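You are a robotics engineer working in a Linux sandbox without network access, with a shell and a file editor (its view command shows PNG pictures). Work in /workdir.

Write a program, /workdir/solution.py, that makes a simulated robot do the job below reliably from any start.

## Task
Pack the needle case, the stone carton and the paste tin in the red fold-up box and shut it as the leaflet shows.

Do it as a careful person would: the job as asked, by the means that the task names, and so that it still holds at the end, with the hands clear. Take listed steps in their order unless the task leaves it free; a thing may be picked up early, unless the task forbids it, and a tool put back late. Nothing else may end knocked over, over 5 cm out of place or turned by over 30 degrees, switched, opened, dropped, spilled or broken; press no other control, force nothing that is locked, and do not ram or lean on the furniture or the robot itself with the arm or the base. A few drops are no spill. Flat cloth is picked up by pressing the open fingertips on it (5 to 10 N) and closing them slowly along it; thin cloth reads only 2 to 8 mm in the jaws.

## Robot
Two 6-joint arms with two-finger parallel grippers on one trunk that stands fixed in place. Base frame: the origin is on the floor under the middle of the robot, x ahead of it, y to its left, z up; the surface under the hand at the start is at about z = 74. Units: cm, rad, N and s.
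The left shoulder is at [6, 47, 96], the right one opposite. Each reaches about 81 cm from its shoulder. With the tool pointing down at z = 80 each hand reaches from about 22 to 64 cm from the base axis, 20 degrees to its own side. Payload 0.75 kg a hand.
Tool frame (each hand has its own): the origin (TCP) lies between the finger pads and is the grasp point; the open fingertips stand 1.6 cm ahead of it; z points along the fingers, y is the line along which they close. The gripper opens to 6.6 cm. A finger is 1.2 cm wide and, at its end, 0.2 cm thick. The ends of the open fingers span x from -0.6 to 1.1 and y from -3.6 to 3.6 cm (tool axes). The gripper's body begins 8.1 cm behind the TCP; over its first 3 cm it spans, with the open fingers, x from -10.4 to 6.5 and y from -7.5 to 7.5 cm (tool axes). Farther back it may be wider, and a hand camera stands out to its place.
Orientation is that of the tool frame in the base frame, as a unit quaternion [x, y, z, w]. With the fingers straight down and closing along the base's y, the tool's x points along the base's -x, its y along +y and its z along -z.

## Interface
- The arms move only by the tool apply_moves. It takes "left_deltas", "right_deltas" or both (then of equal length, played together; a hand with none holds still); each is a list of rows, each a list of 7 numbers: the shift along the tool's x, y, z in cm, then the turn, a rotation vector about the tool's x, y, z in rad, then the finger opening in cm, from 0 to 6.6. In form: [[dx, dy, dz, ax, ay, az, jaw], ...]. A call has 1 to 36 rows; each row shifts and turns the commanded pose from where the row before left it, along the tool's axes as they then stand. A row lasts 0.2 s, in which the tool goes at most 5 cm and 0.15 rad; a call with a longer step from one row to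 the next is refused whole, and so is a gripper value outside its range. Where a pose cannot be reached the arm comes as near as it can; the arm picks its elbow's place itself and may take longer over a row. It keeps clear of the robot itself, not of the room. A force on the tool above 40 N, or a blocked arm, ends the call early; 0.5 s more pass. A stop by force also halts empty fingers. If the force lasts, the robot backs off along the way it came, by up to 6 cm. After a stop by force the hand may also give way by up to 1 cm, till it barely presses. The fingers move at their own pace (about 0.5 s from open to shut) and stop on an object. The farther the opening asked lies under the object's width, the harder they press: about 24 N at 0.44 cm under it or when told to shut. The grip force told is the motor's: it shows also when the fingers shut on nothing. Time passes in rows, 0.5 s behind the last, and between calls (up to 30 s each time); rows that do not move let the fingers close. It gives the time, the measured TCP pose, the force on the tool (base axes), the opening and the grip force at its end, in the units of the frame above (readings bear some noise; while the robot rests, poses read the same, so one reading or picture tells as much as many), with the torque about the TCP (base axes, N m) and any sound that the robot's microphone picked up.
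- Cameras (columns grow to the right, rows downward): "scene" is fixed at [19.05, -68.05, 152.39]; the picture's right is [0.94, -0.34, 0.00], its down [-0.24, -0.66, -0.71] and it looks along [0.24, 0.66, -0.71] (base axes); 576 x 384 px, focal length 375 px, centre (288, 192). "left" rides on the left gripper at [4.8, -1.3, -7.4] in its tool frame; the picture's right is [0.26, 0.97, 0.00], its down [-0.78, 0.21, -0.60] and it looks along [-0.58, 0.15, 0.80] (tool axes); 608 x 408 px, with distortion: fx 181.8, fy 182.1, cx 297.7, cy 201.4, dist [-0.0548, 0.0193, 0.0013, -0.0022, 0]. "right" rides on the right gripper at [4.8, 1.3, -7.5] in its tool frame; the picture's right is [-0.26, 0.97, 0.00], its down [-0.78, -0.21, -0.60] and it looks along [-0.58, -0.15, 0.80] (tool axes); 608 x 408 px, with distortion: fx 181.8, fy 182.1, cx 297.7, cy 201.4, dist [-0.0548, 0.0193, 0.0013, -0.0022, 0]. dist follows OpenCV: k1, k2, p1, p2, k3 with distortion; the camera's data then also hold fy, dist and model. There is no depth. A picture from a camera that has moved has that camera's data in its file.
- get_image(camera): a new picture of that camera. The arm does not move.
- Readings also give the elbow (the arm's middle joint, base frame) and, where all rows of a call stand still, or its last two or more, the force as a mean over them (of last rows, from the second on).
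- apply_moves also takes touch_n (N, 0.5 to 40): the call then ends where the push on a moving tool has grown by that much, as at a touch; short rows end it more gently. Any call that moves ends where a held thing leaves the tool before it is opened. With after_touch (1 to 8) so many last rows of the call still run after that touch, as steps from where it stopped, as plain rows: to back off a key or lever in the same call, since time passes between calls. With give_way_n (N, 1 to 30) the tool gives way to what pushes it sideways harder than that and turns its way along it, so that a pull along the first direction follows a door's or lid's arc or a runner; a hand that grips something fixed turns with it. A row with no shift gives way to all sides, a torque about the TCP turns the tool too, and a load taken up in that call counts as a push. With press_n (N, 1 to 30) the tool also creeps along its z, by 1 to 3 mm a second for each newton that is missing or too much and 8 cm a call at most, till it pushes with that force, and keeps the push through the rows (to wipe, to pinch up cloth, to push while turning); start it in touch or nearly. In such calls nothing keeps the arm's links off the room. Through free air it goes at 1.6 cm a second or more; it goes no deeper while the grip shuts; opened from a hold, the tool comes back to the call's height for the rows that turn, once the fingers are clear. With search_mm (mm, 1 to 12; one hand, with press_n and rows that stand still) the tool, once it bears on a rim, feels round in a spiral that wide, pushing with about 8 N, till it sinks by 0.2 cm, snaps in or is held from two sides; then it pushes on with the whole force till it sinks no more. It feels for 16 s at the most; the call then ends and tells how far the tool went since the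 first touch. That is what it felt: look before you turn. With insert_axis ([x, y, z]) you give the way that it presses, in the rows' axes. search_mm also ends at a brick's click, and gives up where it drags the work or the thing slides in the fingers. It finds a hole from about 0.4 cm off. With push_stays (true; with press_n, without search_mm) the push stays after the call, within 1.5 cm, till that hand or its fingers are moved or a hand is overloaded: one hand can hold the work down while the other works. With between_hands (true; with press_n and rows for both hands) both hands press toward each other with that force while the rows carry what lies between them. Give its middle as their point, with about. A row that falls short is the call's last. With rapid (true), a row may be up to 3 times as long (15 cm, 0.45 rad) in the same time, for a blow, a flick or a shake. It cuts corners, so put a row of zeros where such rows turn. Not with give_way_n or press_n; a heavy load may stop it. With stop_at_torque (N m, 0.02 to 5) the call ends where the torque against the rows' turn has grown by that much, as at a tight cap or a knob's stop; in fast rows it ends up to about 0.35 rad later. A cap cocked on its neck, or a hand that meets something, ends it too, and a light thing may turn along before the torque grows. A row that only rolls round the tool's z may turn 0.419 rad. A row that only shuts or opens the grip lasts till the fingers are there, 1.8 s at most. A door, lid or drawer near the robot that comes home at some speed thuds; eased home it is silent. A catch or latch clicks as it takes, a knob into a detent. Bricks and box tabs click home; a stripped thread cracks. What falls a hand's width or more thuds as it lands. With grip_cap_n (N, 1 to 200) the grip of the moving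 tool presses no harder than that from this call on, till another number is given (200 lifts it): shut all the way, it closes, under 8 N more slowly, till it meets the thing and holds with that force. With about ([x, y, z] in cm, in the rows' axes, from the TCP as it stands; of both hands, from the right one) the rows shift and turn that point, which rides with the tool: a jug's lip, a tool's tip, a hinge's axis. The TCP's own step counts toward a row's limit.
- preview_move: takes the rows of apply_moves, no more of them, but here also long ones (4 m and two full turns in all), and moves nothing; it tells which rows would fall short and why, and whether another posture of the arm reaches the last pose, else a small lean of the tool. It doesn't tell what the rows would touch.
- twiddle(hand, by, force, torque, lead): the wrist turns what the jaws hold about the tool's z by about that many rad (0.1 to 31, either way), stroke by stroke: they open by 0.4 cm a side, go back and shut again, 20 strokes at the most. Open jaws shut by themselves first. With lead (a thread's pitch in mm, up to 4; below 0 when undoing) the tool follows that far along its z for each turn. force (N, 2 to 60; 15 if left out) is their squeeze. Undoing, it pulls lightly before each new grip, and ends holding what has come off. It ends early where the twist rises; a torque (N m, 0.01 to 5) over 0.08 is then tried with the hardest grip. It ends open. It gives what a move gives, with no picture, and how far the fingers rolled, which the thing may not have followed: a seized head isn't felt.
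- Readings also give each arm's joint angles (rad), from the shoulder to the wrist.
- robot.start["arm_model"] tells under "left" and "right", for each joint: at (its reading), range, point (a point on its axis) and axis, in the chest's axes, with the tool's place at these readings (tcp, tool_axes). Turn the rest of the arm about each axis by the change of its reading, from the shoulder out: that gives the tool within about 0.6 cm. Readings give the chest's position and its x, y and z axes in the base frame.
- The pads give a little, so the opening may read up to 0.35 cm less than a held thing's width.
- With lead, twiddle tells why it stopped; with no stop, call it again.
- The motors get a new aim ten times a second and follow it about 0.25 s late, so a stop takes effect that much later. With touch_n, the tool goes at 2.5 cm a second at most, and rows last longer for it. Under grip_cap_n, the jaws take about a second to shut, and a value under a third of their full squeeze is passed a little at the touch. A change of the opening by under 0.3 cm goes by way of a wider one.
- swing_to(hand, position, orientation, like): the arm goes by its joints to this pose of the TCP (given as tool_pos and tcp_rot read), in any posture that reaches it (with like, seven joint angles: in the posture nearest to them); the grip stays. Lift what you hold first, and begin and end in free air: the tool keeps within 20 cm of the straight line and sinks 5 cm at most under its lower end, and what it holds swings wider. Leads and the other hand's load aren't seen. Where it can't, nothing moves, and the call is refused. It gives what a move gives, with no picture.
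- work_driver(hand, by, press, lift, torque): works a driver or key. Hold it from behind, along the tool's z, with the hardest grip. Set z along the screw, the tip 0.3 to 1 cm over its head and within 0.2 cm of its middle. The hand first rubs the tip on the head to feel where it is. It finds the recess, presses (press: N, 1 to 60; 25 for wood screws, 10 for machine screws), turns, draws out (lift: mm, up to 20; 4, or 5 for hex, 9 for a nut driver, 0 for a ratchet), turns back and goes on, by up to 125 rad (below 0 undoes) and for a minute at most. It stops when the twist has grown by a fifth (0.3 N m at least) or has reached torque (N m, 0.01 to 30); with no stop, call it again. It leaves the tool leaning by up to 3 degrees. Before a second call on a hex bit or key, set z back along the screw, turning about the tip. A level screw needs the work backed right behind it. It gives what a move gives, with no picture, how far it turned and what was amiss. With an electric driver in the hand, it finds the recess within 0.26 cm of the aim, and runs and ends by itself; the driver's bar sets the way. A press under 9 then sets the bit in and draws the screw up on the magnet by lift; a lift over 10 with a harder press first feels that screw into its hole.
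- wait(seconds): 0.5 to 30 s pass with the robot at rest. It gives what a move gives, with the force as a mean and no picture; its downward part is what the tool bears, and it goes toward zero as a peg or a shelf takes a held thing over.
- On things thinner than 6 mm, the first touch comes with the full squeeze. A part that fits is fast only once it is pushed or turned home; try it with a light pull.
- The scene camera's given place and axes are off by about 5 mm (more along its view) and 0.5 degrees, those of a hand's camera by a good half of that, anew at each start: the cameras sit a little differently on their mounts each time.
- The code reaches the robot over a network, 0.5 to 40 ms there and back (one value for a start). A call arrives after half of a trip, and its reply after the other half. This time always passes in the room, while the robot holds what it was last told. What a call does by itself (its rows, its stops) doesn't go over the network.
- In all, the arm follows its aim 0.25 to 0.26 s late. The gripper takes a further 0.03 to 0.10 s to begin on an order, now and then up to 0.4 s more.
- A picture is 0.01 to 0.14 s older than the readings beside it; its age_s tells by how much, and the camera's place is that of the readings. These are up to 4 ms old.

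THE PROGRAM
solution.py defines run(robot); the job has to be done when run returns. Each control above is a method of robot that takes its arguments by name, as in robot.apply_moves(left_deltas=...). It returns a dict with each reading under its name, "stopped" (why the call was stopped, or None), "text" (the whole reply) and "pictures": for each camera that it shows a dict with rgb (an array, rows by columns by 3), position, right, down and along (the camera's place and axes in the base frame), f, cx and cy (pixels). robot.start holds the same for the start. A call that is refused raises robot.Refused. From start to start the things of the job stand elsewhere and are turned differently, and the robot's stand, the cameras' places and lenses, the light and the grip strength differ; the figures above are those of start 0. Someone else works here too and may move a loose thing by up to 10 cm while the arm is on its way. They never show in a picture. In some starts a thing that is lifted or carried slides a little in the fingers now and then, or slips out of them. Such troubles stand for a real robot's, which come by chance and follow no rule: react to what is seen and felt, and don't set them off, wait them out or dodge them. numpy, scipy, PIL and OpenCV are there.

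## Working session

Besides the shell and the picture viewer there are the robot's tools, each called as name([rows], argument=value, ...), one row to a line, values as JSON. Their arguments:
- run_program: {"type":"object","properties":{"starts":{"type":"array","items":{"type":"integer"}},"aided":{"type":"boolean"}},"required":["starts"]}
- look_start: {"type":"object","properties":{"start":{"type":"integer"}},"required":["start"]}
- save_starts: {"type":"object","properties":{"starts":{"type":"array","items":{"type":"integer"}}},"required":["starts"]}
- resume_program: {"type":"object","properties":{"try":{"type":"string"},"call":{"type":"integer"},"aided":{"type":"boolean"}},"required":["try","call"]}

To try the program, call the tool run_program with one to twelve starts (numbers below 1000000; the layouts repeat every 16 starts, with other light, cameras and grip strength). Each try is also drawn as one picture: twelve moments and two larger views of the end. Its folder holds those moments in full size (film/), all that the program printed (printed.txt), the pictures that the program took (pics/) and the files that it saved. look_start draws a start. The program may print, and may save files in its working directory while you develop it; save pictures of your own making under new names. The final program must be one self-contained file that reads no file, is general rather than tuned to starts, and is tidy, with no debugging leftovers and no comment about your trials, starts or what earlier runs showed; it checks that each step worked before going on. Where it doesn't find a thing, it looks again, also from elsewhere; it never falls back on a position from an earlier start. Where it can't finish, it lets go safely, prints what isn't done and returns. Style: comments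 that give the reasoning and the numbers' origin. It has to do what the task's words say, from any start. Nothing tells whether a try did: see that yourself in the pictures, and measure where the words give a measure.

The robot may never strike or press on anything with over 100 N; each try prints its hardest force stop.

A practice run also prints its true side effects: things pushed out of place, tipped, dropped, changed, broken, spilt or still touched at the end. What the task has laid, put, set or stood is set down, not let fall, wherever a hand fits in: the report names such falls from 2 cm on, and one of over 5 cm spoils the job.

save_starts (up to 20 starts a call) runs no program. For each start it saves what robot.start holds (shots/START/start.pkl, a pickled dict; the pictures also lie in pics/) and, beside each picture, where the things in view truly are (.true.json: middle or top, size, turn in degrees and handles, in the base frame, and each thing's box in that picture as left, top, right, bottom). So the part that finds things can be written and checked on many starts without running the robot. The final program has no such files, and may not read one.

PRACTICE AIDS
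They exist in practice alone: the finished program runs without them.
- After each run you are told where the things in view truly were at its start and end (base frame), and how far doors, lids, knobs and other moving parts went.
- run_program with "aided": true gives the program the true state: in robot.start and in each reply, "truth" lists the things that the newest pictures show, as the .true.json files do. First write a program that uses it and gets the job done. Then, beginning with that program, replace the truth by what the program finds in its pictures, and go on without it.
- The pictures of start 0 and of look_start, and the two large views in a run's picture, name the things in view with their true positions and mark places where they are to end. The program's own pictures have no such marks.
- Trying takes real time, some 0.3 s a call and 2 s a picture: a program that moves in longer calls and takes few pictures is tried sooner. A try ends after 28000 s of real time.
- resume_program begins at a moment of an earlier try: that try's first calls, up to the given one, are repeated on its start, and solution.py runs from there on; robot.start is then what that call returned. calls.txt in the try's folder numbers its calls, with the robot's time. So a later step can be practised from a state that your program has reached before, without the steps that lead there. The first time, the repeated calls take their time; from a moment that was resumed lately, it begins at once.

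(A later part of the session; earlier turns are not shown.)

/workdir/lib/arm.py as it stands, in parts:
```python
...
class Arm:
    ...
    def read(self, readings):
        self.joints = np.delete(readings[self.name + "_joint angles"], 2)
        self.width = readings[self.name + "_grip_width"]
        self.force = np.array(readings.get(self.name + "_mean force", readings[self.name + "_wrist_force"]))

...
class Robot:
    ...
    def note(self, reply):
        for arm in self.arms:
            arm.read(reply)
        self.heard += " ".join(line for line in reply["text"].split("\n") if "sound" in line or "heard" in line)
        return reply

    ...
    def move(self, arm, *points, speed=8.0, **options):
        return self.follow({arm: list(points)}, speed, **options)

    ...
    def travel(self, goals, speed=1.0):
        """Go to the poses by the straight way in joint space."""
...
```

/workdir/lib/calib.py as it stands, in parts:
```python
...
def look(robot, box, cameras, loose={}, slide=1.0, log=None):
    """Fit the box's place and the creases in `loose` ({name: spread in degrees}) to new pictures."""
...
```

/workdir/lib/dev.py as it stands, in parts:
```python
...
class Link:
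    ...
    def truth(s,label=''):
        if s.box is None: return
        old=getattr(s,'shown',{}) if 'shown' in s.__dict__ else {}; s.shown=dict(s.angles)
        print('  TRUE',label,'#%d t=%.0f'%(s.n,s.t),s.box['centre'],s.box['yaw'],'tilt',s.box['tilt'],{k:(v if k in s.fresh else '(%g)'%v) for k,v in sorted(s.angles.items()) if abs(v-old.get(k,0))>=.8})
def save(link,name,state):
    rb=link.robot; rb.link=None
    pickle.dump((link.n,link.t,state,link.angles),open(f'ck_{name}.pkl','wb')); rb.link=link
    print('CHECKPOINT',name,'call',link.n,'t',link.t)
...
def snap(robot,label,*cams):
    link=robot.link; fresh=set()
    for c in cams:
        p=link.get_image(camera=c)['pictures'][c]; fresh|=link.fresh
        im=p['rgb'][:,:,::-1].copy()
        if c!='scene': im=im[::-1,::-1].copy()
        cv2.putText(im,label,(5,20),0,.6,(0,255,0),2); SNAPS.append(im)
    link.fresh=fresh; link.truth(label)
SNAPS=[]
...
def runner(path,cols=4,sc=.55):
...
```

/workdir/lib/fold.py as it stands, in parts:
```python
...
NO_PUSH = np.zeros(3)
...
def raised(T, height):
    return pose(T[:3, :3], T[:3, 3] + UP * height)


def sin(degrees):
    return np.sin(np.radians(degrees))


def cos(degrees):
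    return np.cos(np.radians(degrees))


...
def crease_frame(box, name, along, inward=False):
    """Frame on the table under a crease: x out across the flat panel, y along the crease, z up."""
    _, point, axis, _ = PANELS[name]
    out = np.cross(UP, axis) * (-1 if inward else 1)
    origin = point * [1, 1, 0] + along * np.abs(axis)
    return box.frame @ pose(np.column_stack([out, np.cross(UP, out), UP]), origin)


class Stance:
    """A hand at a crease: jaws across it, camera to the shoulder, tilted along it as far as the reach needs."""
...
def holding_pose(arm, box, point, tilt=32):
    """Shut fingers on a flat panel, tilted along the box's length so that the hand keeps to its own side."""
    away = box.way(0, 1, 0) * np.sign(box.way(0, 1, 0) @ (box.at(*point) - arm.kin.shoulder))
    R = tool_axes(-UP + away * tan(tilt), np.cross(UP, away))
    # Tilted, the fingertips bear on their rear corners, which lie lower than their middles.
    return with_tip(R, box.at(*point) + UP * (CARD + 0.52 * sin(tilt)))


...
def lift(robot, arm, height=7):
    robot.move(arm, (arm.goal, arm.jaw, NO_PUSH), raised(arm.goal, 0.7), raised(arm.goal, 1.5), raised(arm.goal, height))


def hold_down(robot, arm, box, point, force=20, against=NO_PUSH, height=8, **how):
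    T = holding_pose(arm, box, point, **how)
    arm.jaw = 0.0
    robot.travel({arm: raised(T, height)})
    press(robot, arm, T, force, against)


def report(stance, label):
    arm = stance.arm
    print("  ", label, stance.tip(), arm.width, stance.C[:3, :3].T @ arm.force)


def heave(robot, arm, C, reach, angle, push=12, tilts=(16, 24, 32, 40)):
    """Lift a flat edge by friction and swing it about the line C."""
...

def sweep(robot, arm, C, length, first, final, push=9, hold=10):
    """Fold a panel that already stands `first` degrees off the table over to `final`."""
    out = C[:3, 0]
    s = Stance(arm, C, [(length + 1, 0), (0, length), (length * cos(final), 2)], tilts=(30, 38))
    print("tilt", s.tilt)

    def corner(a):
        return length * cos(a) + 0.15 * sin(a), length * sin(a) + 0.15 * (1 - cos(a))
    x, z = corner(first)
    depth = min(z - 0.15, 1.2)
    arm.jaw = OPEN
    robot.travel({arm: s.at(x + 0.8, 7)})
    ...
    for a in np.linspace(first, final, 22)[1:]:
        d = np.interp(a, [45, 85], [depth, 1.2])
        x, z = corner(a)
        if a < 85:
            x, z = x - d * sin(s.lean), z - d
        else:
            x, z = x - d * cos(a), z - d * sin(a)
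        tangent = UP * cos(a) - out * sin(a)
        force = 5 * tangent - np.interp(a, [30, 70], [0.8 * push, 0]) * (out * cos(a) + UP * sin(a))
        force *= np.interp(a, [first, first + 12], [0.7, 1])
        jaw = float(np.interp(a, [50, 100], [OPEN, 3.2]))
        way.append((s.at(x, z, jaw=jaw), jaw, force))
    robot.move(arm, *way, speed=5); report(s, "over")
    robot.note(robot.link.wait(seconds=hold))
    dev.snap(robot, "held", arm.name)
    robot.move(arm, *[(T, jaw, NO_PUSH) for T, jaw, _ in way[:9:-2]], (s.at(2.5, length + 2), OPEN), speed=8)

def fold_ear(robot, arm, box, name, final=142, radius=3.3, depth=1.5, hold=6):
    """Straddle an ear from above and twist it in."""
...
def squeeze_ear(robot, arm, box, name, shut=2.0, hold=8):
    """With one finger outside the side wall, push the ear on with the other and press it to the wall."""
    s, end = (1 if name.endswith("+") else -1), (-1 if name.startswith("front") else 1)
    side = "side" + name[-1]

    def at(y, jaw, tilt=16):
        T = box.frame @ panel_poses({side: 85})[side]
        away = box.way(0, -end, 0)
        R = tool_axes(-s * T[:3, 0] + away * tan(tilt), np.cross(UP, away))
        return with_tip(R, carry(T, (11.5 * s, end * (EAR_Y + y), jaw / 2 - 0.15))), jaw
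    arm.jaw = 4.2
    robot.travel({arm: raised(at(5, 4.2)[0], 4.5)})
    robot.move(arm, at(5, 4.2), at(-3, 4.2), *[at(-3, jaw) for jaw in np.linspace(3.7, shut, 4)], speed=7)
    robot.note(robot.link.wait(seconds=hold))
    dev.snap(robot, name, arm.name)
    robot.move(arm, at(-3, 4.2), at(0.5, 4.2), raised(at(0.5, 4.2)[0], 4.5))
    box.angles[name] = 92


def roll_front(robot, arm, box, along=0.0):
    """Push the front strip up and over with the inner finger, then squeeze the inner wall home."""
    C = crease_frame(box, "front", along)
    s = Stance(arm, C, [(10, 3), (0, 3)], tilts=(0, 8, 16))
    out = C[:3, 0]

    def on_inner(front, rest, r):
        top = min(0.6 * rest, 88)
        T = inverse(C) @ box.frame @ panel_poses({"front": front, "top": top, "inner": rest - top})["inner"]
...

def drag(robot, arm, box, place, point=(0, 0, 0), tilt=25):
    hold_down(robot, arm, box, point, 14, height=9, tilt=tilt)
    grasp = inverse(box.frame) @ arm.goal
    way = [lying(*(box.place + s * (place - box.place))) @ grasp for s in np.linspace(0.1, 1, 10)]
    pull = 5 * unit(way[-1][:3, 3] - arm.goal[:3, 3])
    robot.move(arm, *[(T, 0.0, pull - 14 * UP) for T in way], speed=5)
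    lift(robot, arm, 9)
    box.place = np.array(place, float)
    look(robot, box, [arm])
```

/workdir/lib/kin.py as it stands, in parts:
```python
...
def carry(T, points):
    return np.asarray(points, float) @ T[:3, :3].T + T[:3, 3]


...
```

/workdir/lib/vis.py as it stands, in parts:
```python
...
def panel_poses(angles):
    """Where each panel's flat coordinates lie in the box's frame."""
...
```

resume_program(try="029_start9", call=152, aided=true)

```text
start 9: the program ran to its end; ended at 507 s after 81 calls; force stops 0; side effects: sampler is still touched; picture: runs/032_start9/film.png
truly, at the start (base frame, cm): needle case middle [55.4, 38.8, 74.9], turned 116.0 degrees; red fold-up box inside top [44.0, 9.5, 74.3], turned -180.0 degrees; stone carton middle [51.8, -41.3, 75.0], turned 166.0 degrees; paste tin middle [37.2, 41.7, 75.0], turned -68.0 degrees; red fold-up box middle [44.0, 9.6, 74.1], turned -180.0 degrees; red fold-up box inner wall middle [44.0, 26.1, 74.1], turned to 0.0 degrees (shut 90.0, open 0.0); red fold-up box wall top middle [44.0, 23.5, 74.1], turned to -0.0 degrees (shut 90.0, open 0.0); red fold-up box right back ear middle [32.5, -1.4, 74.1], turned to 0.0 degrees (shut 90.0, open 0.0); red fold-up box right lid wing middle [33.5, -12.3, 74.1], turned to 0.0 degrees (shut 90.0, open 0.0); red fold-up box front wall middle [44.0, 20.7, 74.1], turned to -0.0 degrees (shut 90.0, open 0.0); red fold-up box right front ear middle [32.4, 20.9, 74.1], turned to -0.0 degrees (shut 90.0, open 0.0); red fold-up box left front ear middle [55.5, 20.9, 74.1], turned to -0.0 degrees (shut 90.0, open 0.0); red fold-up box right side middle [32.4, 9.6, 74.1], turned to 0.0 degrees (shut 90.0, open 0.0); red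 fold-up box lid middle [44.0, -12.0, 74.1], turned to 0.0 degrees (shut 90.0, open 0.0); red fold-up box back wall middle [44.0, -1.4, 74.1], turned to -0.0 degrees (shut 90.0, open 0.0); red fold-up box lid flap middle [44.1, -22.1, 74.1], turned to 0.0 degrees (shut 90.0, open 0.0)
truly, at the end (base frame, cm): needle case middle [55.4, 38.8, 74.9], turned 116.0 degrees; red fold-up box inside top [38.9, 2.1, 74.3], turned 173.0 degrees; stone carton middle [51.8, -41.3, 75.0], turned 166.0 degrees; paste tin middle [37.2, 41.7, 75.0], turned -68.0 degrees; red fold-up box middle [38.9, 2.3, 74.1], turned 173.0 degrees; red fold-up box back wall middle [37.7, -8.7, 74.1], turned to 0.0 degrees (shut 90.0, open 0.0); red fold-up box left back ear middle [44.8, -6.7, 77.0], turned to 91.9 degrees (shut 90.0, open 0.0); red fold-up box left side middle [48.4, 1.2, 76.5], turned to 80.1 degrees (shut 90.0, open 0.0); red fold-up box right back ear middle [30.9, -6.5, 76.8], turned to 61.2 degrees (shut 90.0, open 0.0); red fold-up box right side middle [29.6, 3.3, 76.6], turned to 84.5 degrees (shut 90.0, open 0.0); red fold-up box left front ear middle [46.6, 10.3, 77.0], turned to 79.4 degrees (shut 90.0, open 0.0); red fold-up box right front ear middle [33.4, 11.9, 76.8], turned to 78.1 degrees (shut 90.0, open 0.0); red fold-up box front wall middle [40.2, 13.3, 74.2], turned to 0.1 degrees (shut 90.0, open 0.0); red fold-up box wall top middle [40.5, 16.0, 74.2], turned to -0.2 degrees (shut 90.0, open 0.0); red fold-up box inner wall middle [40.8, 18.7, 74.2], turned to -0.1 degrees (shut 90.0, open 0.0); red fold-up box lid middle [36.5, -19.2, 74.2], turned to -0.0 degrees (shut 90.0, open 0.0)
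truly, parts that move: red fold-up box inner wall turns from 90 (shut) to 0 (open) degrees: 0 at the start, -0.1 to 8.4 on the way, -0.1 at the end; red fold-up box wall top turns from 90 (shut) to 0 (open) degrees: -0 at the start, -0.2 to 9.2 on the way, -0.2 at the end; red fold-up box right back ear turns from 90 (shut) to 0 (open) degrees: 0 at the start, -2.8 to 108.5 on the way, 61.2 at the end; red fold-up box right lid wing turns from 90 (shut) to 0 (open) degrees: 0 at the start, 0 to 97.7 on the way, 97.5 at the end; red fold-up box front wall turns from 90 (shut) to 0 (open) degrees: -0 at the start, -0 to 8.4 on the way, 0.1 at the end; red fold-up box right front ear turns from 90 (shut) to 0 (open) degrees: -0 at the start, -3.6 to 134.5 on the way, 78.1 at the end; red fold-up box left front ear turns from 90 (shut) to 0 (open) degrees: -0 at the start, -1 to 136.7 on the way, 79.4 at the end; red fold-up box right side turns from 90 (shut) to 0 (open) degrees: 0 at the start, 0 to 92 on the way, 84.5 at the end
ng-': '(101.9)'}
CHECKPOINT drag call 159 t 332.8
tilt 0 -1 0.42737389121014413
[ 39.3    1.98 181.2 ] 87.02113052249757
  TRUE front ear+ #167 t=359 [39.0, 1.5, 74.1] -179.0 tilt 0 {'front ear+': 134.5, 'side+': 81.7}
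tilt 0 -1 0.20090138979616246
[ 39.38   1.86 181.1 ] 83.7421044580673
  TRUE front ear- #173 t=382 [39.0, 1.5, 74.3] -179.0 tilt 1 {'back': 0.9, 'front ear+': '(78.6)', 'front ear-': 136.7, 'side+': '(80.6)', 'side-': 78.1}
CHECKPOINT fears call 175 t 388.2
tilt 0 1 0.4074405835621797
[ 39.24   1.95 181.22] 83.9815935078829
  TRUE back ear+ #184 t=413 [39.0, 1.6, 74.1] -179.0 tilt 0 {'back': 0.0, 'back ear+': 108.5, 'front ear-': 79.9, 'side+': 83.7, 'side-': 75.7}
  TRUE back ear+ #189 t=434 [39.4, 2.9, 74.2] 173.0 tilt 0 {'back ear+': 105.6, 'side+': 91.8}
tilt 8 1 0.15440369114396946
[ 39.12   2.81 175.99] 78.02122472498858
  TRUE back ear- #195 t=447 [39.4, 2.9, 74.1] 173.0 tilt 0 {'back ear+': 61.4, 'back ear-': 105.3, 'side+': 84.6, 'side-': 88.5}
  TRUE back ear- #200 t=466 [39.3, 2.8, 74.1] 173.0 tilt 0 {'back ear-': 156.3, 'side-': 80.2}
[ 39.62   2.7  172.99]
  TRUE  #203 t=471 [39.1, 2.5, 74.1] 173.0 tilt 0 {'back ear-': 92.0}
CHECKPOINT ears call 203 t 471.3
tilt 0
   edge [ 5.35 -0.53  0.37] 6.6 [ 6.03 -0.67  1.6 ]
   down [ 5.4  -0.4   0.05] 6.6 [ 1.28 -7.1  14.8 ]
   top [ 4.68 -0.07  2.9 ] 6.6 [ 8.28 -1.8  -2.7 ]
  TRUE top #214 t=493 [38.9, 2.2, 74.1] 173.0 tilt 0 {'front': 8.4, 'inner': 8.4, 'top': 9.2}
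[ 39.18   2.49 174.12] 9.195415722810145
  TRUE  #216 t=496 [38.9, 2.2, 74.1] 173.0 tilt 0 {'front': 0.1, 'inner': -0.1, 'top': -0.2}
CHECKPOINT strip call 216 t 496.0
   (9.5, 0.6) [ 9.5  -0.1   0.71] 6.6 [1.97 4.32 4.2 ]
  TRUE 9.5 #219 t=500 [38.9, 2.2, 74.1] 173.0 tilt 0 {}
   (8.8, 2) [8.8  0.04 2.21] 6.6 [ 0.14  0.62 -5.3 ]
  TRUE 8.8 #221 t=500 [38.9, 2.3, 74.1] 173.0 tilt 0 {}
   (8, 3.5) [ 7.93 -0.09  3.59] 6.6 [-0.98 -0.2  -4.8 ]
  TRUE 8 #223 t=501 [38.9, 2.3, 74.1] 173.0 tilt 0 {}
   (6.8, 5) [ 6.7  -0.03  5.13] 6.6 [-0.09 -0.11 -4.2 ]
  TRUE 6.8 #225 t=502 [38.9, 2.3, 74.1] 173.0 tilt 0 {}
   (5, 6.8) [ 4.93 -0.05  7.09] 6.6 [-0.51  0.05 -4.7 ]
  TRUE 5 #227 t=504 [38.9, 2.3, 74.1] 173.0 tilt 0 {}
   (3, 7.8) [3.03 0.02 8.06] 6.6 [3.33 5.77 1.3 ]
  TRUE 3 #229 t=505 [38.9, 2.3, 74.1] 173.0 tilt 0 {}
   (1, 8.2) [ 0.99 -0.06  8.32] 6.6 [4.38 6.28 0.9 ]
  TRUE 1 #231 t=506 [38.9, 2.3, 74.1] 173.0 tilt 0 {}
   (-1, 8.2) [-0.96  0.13  8.18] 6.6 [3.02 4.84 2.8 ]
  TRUE -1 #233 t=507 [38.9, 2.3, 74.1] 173.0 tilt 0 {}
```

```bash
cd /workdir; python3 - <<'EOF'
s=open('lib/fold.py').read()
s=s.replace('''    def at(y, jaw, tilt=16):''','''    def at(y, jaw, clear=0.15, tilt=16):''').replace("jaw / 2 - 0.15))), jaw","jaw / 2 - clear))), jaw")
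s=s.replace('''    arm.jaw = 4.2
    robot.travel({arm: raised(at(5, 4.2)[0], 4.5)})
    robot.move(arm, at(5, 4.2), at(-3, 4.2), *[at(-3, jaw) for jaw in np.linspace(3.7, shut, 4)], speed=7)''','''    arm.jaw = 5.3
    robot.travel({arm: raised(at(5, 5.3, 1.4)[0], 4.5)})
    robot.move(arm, at(5, 5.3, 1.4), at(-3, 5.3, 1.4), *[at(-3, jaw) for jaw in np.linspace(4.0, shut, 4)], speed=7)''')
s=s.replace("robot.move(arm, at(-3, 4.2), at(0.5, 4.2), raised(at(0.5, 4.2)[0], 4.5))","robot.move(arm, at(-3, 4.0), at(-3, 5.3, 1.4), at(1, 5.3, 1.4), raised(at(1, 5.3, 1.4)[0], 4.5))")
s=s.replace("push=9, hold=10):","push=9, hold=10, tilts=(30, 38), lean=6, strength=5):").replace("(length * cos(final), 2)], tilts=(30, 38))","(length * cos(final), 2)], lean, tilts)").replace("force = 5 * tangent","force = strength * tangent")
a=s.index('def roll_front'); b=s.index('def drag')
s=s[:a]+'''def strip_point(front, top, inner, r, face=0.0):
    """(x, z) in the front crease's frame of a point r cm along the inner wall (negative: on the front wall)."""
    poses = panel_poses({"front": front, "top": top, "inner": inner})
    _, y, z = carry(poses["inner"], (0, INNER_Y - r, face))
    return vec(-y - WALL_Y, z)


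def pull_front(robot, arm, box, along=0.0, angle=42):
    C = crease_frame(box, "front", along)
    s = Stance(arm, C, [(5, 3)], tilts=(0,))
    top, inner = box.angles["top"], box.angles["inner"]

    def at(a):
        # The inner wall leans in by 12 degrees at most, to keep the hand off the other one.
        less = max(0, a + top + inner - 102)
        return s.at(*strip_point(a, top - less, inner, 2.4, CARD / 2), 90 - (a + top + inner - less), 0.0)
    arm.jaw = 4.0
    robot.travel({arm: raised(at(0), 4.5)})
    robot.move(arm, at(0), (at(0), 0.0), at(0), *[(at(a), 0.0, 5 * (UP * cos(a) - C[:3, 0] * sin(a)) * min(1, a / 15)) for a in np.linspace(0, angle, 8)], speed=5)
    robot.note(robot.link.wait(seconds=3)); report(s, "pulled"); dev.snap(robot, "pulled", arm.name)
    T = at(angle / 2)
    robot.move(arm, (T, 0.0, NO_PUSH), (T, 4.0), T, raised(T, 4.5), speed=5)
    box.angles["front"] = angle / 2


def roll_front(robot, arm, box, along=0.0):
    """Push the front wall up with the outer finger, bring the inner one down on the inner wall and squeeze."""
    C = crease_frame(box, "front", along)
    s = Stance(arm, C, [(5, 1), (0, 3)], tilts=(0,))
    out, first = C[:3, 0], box.angles["front"]

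    def wall(a, r):
        return r * cos(a) + 0.15 * sin(a), 0.15 + r * sin(a) - 0.15 * cos(a)
    x, z = wall(first, 4.9)
    arm.jaw = OPEN
    robot.travel({arm: s.at(x + 1.5, z + 7, 20)})
    robot.move(arm, s.at(x + 1.2, 0.6, 25), speed=6)
    way = []
    for a in np.linspace(first, 93, 12):
        lean = np.interp(a, [first, 70], [25, 45])
        x, z = wall(a, 4.9)
        if a + lean < 90:
            x, z = x - 1.2 * sin(lean), z - 1.2 * cos(lean)
        else:
            x, z = wall(a, 3.7)
        way.append((s.at(x, max(z, 0.5), lean), OPEN, 5 * (UP * cos(a) - out * sin(a)) - 2 * out * cos(a)))
    robot.move(arm, *way, speed=5); report(s, "up"); dev.snap(robot, "up", arm.name)
    way = []
    for lean, jaw, z in ((40, 5.8, 3.8), (30, 5.0, 3.6), (20, 4.4, 3.2), (12, 4.0, 2.6), (6, 3.6, 2.0), (3, 2.8, 1.6), (0, 2.0, 1.3)):
        way.append((s.at(0.0, z, lean, jaw), jaw, -4 * out - UP * np.interp(lean, [3, 12, 20, 40], [0, 3, 3, 0])))
    for part, label in ((way[:3], "a"), (way[3:5], "b"), (way[5:], "c")):
        robot.move(arm, *part, speed=4); report(s, label); dev.snap(robot, label, arm.name)
    T = s.at(0.15, 1.2, 0, 1.0)
    robot.move(arm, (T, 1.3, NO_PUSH), (T, 0.5), T, T, T, speed=4); report(s, "home"); dev.snap(robot, "home", arm.name)
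    robot.move(arm, (T, 3.0), T, T, raised(T, 6))
    box.angles.update(front=90, top=90, inner=90)


'''+s[b:]
open('lib/fold.py','w').write(s)
EOF
cat > solution.py <<'EOF'
import sys; sys.path.insert(0,'/workdir/lib')
from fold import *
@dev.runner('032_start9/ck_fears.pkl',4,.5)
def run(link,robot,box,L,R):
    robot.travel({R:raised(holding_pose(R,box,(9,13,0),15),9)})
    hold_down(robot,L,box,(0,-6,0),force=15,height=9)
    for name in ('back ear+','back ear-'): 
        fold_ear(robot,R,box,name,final=115,hold=1); squeeze_ear(robot,R,box,name)
    dev.SNAPS.clear()
    lift(robot,L,9)
    look(robot,box,[L]); print(box.place); link.truth()
    dev.save(link,'ears',(robot,box))
    robot.travel({L:raised(holding_pose(L,box,(0,-18,0),15),9)})
    C=crease_frame(box,'top',-1)
    hold_down(robot,R,box,(2.5,4,0),against=4*C[:3,0],height=9,tilt=40)
    heave(robot,L,C,5.35,72,push=10,tilts=(0,8,16))
    box.angles['top']=25
    look(robot,box,[L],{'top':10,'inner':5}); print(box.place,box.angles['top'],box.angles['inner']); link.truth()
    dev.save(link,'strip',(robot,box))
    sweep(robot,L,crease_frame(box,'top',-1),5.35,link.angles['top']+link.angles['inner'],150,push=4,tilts=(0,),lean=20,strength=2.5)
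    box.angles['top']=80
    look(robot,box,[L],{'top':15,'inner':15}); print(box.place,box.angles['top'],box.angles['inner']); link.truth()
    box.angles.update(top=link.angles['top'],inner=link.angles['inner'])
    dev.save(link,'curl',(robot,box))
    pull_front(robot,L,box,-1)
    look(robot,box,[L],{'front':10,'top':10}); print(box.place,box.angles['front'],box.angles['top']); link.truth()
    box.angles.update(front=link.angles['front'])
    dev.save(link,'pulled',(robot,box))
    roll_front(robot,L,box,-1)
    lift(robot,R,9)
    dev.snap(robot,'end','left')
    dev.save(link,'front',(robot,box))
EOF
```

```text
(no output)
```

resume_program(try="032_start9", call=175, aided=true)

```text
start 9: the program ran to its end; ended at 550 s after 70 calls; force stops 2, the hardest at 47 N; side effects: none; picture: runs/033_start9/film.png
truly, at the start (base frame, cm): needle case middle [55.4, 38.8, 74.9], turned 116.0 degrees; red fold-up box inside top [44.0, 9.5, 74.3], turned -180.0 degrees; stone carton middle [51.8, -41.3, 75.0], turned 166.0 degrees; paste tin middle [37.2, 41.7, 75.0], turned -68.0 degrees; red fold-up box middle [44.0, 9.6, 74.1], turned -180.0 degrees; red fold-up box inner wall middle [44.0, 26.1, 74.1], turned to 0.0 degrees (shut 90.0, open 0.0); red fold-up box wall top middle [44.0, 23.5, 74.1], turned to -0.0 degrees (shut 90.0, open 0.0); red fold-up box right back ear middle [32.5, -1.4, 74.1], turned to 0.0 degrees (shut 90.0, open 0.0); red fold-up box right lid wing middle [33.5, -12.3, 74.1], turned to 0.0 degrees (shut 90.0, open 0.0); red fold-up box front wall middle [44.0, 20.7, 74.1], turned to -0.0 degrees (shut 90.0, open 0.0); red fold-up box right front ear middle [32.4, 20.9, 74.1], turned to -0.0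 degrees (shut 90.0, open 0.0); red fold-up box left front ear middle [55.5, 20.9, 74.1], turned to -0.0 degrees (shut 90.0, open 0.0); red fold-up box right side middle [32.4, 9.6, 74.1], turned to 0.0 degrees (shut 90.0, open 0.0); red fold-up box lid middle [44.0, -12.0, 74.1], turned to 0.0 degrees (shut 90.0, open 0.0); red fold-up box back wall middle [44.0, -1.4, 74.1], turned to -0.0 degrees (shut 90.0, open 0.0); red fold-up box lid flap middle [44.1, -22.1, 74.1], turned to 0.0 degrees (shut 90.0, open 0.0)
truly, at the end (base frame, cm): needle case middle [55.4, 38.8, 74.9], turned 116.0 degrees; red fold-up box inside top [38.3, 0.6, 74.3], turned 179.0 degrees; stone carton middle [51.8, -41.3, 75.0], turned 166.0 degrees; paste tin middle [37.2, 41.7, 75.0], turned -68.0 degrees; red fold-up box middle [38.3, 0.8, 74.1], turned 179.0 degrees; red fold-up box left front ear middle [45.4, 9.5, 77.1], turned to 79.6 degrees (shut 90.0, open 0.0); red fold-up box front wall middle [38.6, 11.9, 74.2], turned to 0.3 degrees (shut 90.0, open 0.0); red fold-up box right front ear middle [32.0, 9.8, 76.8], turned to 78.3 degrees (shut 90.0, open 0.0); red fold-up box wall top middle [38.7, 14.6, 74.2], turned to -0.2 degrees (shut 90.0, open 0.0); red fold-up box inner wall middle [38.7, 17.3, 74.2], turned to 0.2 degrees (shut 90.0, open 0.0); red fold-up box left back ear middle [45.2, -7.6, 77.1], turned to 91.4 degrees (shut 90.0, open 0.0); red fold-up box left side middle [48.0, 0.6, 76.5], turned to 78.1 degrees (shut 90.0, open 0.0); red fold-up box right side middle [29.0, 1.0, 76.6], turned to 84.8 degrees (shut 90.0, open 0.0); red fold-up box back wall middle [38.1, -10.3, 74.2], turned to 0.0 degrees (shut 90.0, open 0.0); red fold-up box lid middle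 [37.8, -20.8, 74.2], turned to -0.0 degrees (shut 90.0, open 0.0); red fold-up box right lid wing middle [29.4, -21.0, 76.0], turned to 97.5 degrees (shut 90.0, open 0.0)
truly, parts that move: red fold-up box inner wall turns from 90 (shut) to 0 (open) degrees: 0 at the start, 0 to 0.9 on the way, 0.2 at the end; red fold-up box wall top turns from 90 (shut) to 0 (open) degrees: -0 at the start, -0.2 to 0.8 on the way, -0.2 at the end; red fold-up box right back ear turns from 90 (shut) to 0 (open) degrees: 0 at the start, -2.8 to 153.6 on the way, 88.3 at the end; red fold-up box right lid wing turns from 90 (shut) to 0 (open) degrees: 0 at the start, 0 to 97.7 on the way, 97.5 at the end; red fold-up box front wall turns from 90 (shut) to 0 (open) degrees: -0 at the start, -0.7 to 0.4 on the way, 0.3 at the end; red fold-up box right front ear turns from 90 (shut) to 0 (open) degrees: -0 at the start, -3.6 to 134.5 on the way, 78.3 at the end; red fold-up box left front ear turns from 90 (shut) to 0 (open) degrees: -0 at the start, -1 to 136.7 on the way, 79.6 at the end; red fold-up box right side turns from 90 (shut) to 0 (open) degrees: 0 at the start, 0 to 92.1 on the way, 84.8 at the end
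, 'side-': 85.0}
  TRUE back ear- #200 t=467 [39.1, 1.6, 74.1] -179.0 tilt 0 {'back ear-': 154.5, 'side-': 78.7}
[ 39.3    1.99 181.31]
  TRUE  #203 t=472 [39.1, 1.6, 74.1] -179.0 tilt 0 {'back ear-': 91.6}
CHECKPOINT ears call 203 t 471.6
tilt 0
   edge [ 5.18 -0.16  0.34] 6.6 [ 7.68  3.42 -0.3 ]
   down [5.3  0.05 0.09] 6.6 [ 2.21 -4.05 14.3 ]
   top [1.81 0.37 4.55] 6.6 [5.02 5.39 2.1 ]
  TRUE top #214 t=493 [38.5, 1.3, 74.1] 179.0 tilt 0 {'inner': 0.9, 'side+': 92.1}
[ 39.09   1.66 180.  ] 16.730769332848077 -1.9999868794888727
  TRUE  #216 t=496 [38.5, 1.3, 74.1] 179.0 tilt 0 {}
CHECKPOINT strip call 216 t 495.8
tilt 0
   edge [ 5.35 -0.15  0.4 ] 6.6 [6.1 4.3 1.1]
   over [-3.53  0.17  2.06] 3.23 [4.9 4.9 3.1]
  TRUE held #222 t=516 [38.4, 1.4, 74.1] 179.0 tilt 0 {}
[ 38.75   1.75 179.05] 80.0 -1.9999868794888727
  TRUE  #224 t=518 [38.4, 1.4, 74.1] 179.0 tilt 0 {}
CHECKPOINT curl call 224 t 517.9
   [225 t=521.6] ['stopped in row 16 (left hand): the force on the tool passed its limit at 40 N (the readings are from after the stop); the commanded pose is now the measured one']
STOP stopped in row 16 (left hand): the force on the tool passed its limit at 40 N (the readings are from after the stop); the commanded pose is now the measured one []
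   [226 t=522.8] ['stopped in row 4 (left hand): the force on the tool passed its limit at 47 N (the readings are from after the stop); the commanded pose is now the measured one']
STOP stopped in row 4 (left hand): the force on the tool passed its limit at 47 N (the readings are from after the stop); the commanded pose is now the measured one []
   pulled [6.35 3.06 4.93] 3.99 [0.15 0.53 3.79]
  TRUE pulled #228 t=526 [38.4, 1.4, 74.1] 179.0 tilt 0 {}
[ 38.6    1.66 179.64] 20.492477397601395 0.7
  TRUE  #230 t=530 [38.4, 1.4, 74.1] 179.0 tilt 0 {}
CHECKPOINT pulled call 230 t 529.5
   up [-0.27  0.47  3.49] 6.6 [4.77 4.53 2.2 ]
  TRUE up #234 t=537 [38.4, 1.4, 74.2] 179.0 tilt 0 {'top': -0.2}
   a [-0.32  0.59  2.55] 4.39 [5.97 5.34 1.7 ]
  TRUE a #236 t=540 [38.4, 1.4, 74.2] 179.0 tilt 0 {}
   b [-0.88  0.    2.97] 3.6 [7.57 5.35 1.1 ]
  TRUE b #238 t=541 [38.4, 1.4, 74.2] 179.0 tilt 0 {}
   c [-0.52  0.2   0.98] 2.01 [7.16 6.64 1.1 ]
  TRUE c #240 t=542 [38.4, 1.4, 74.2] 179.0 tilt 0 {}
   home [0.05 0.4  0.3 ] 0.63 [-8.37 -5.7   1.96]
  TRUE home #242 t=544 [38.4, 1.5, 74.1] 179.0 tilt 0 {'back ear+': 88.1}
  TRUE end #245 t=550 [38.3, 0.8, 74.1] 179.0 tilt 0 {'side+': 84.8}
CHECKPOINT front call 245 t 550.1
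```

```bash
cd /workdir; ls; ls lib runs | head -80; wc -l lib/*.py; cat solution.py
```

```text
an1.py
an2.py
an3.py
an4.py
an5.py
an6.py
cal15.pkl
lib
mont.py
pics
rect.py
runs
shots
slack.py
solution.py
start0
t1.py
tops.py
v
lib:
__pycache__
arm.py
calib.py
clear.py
dbg.py
dev.py
fold.py
fold_old.py
fold_v2.py
kin.py
vis.py

runs:
002_start0
003_start15
004_start15
005_start15
006_start9
007_start9
008_start9
009_start9
010_start9
011_start9
012_start15
013_start9
014_start9
015_start9
016_start9
017_start9
018_start9
019_start9
020_start9
021_start9
022_start9
023_start9
024_start9
025_start9
026_start9
027_start9
028_start9
029_start9
030_start9
031_start9
032_start9
033_start9
  158 lib/arm.py
  207 lib/calib.py
   12 lib/clear.py
   20 lib/dbg.py
   65 lib/dev.py
  263 lib/fold.py
  108 lib/fold_old.py
   98 lib/fold_v2.py
  120 lib/kin.py
  239 lib/vis.py
 1290 total
import sys; sys.path.insert(0,'/workdir/lib')
from fold import *
@dev.runner('032_start9/ck_fears.pkl',4,.5)
def run(link,robot,box,L,R):
    robot.travel({R:raised(holding_pose(R,box,(9,13,0),15),9)})
    hold_down(robot,L,box,(0,-6,0),force=15,height=9)
    for name in ('back ear+','back ear-'): 
        fold_ear(robot,R,box,name,final=115,hold=1); squeeze_ear(robot,R,box,name)
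    dev.SNAPS.clear()
    lift(robot,L,9)
    look(robot,box,[L]); print(box.place); link.truth()
    dev.save(link,'ears',(robot,box))
    robot.travel({L:raised(holding_pose(L,box,(0,-18,0),15),9)})
    C=crease_frame(box,'top',-1)
    hold_down(robot,R,box,(2.5,4,0),against=4*C[:3,0],height=9,tilt=40)
    heave(robot,L,C,5.35,72,push=10,tilts=(0,8,16))
    box.angles['top']=25
    look(robot,box,[L],{'top':10,'inner':5}); print(box.place,box.angles['top'],box.angles['inner']); link.truth()
    dev.save(link,'strip',(robot,box))
    sweep(robot,L,crease_frame(box,'top',-1),5.35,link.angles['top']+link.angles['inner'],150,push=4,tilts=(0,),lean=20,strength=2.5)
    box.angles['top']=80
    look(robot,box,[L],{'top':15,'inner':15}); print(box.place,box.angles['top'],box.angles['inner']); link.truth()
    box.angles.update(top=link.angles['top'],inner=link.angles['inner'])
    dev.save(link,'curl',(robot,box))
    pull_front(robot,L,box,-1)
    look(robot,box,[L],{'front':10,'top':10}); print(box.place,box.angles['front'],box.angles['top']); link.truth()
    box.angles.update(front=link.angles['front'])
    dev.save(link,'pulled',(robot,box))
    roll_front(robot,L,box,-1)
    lift(robot,R,9)
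    dev.snap(robot,'end','left')
    dev.save(link,'front',(robot,box))
```

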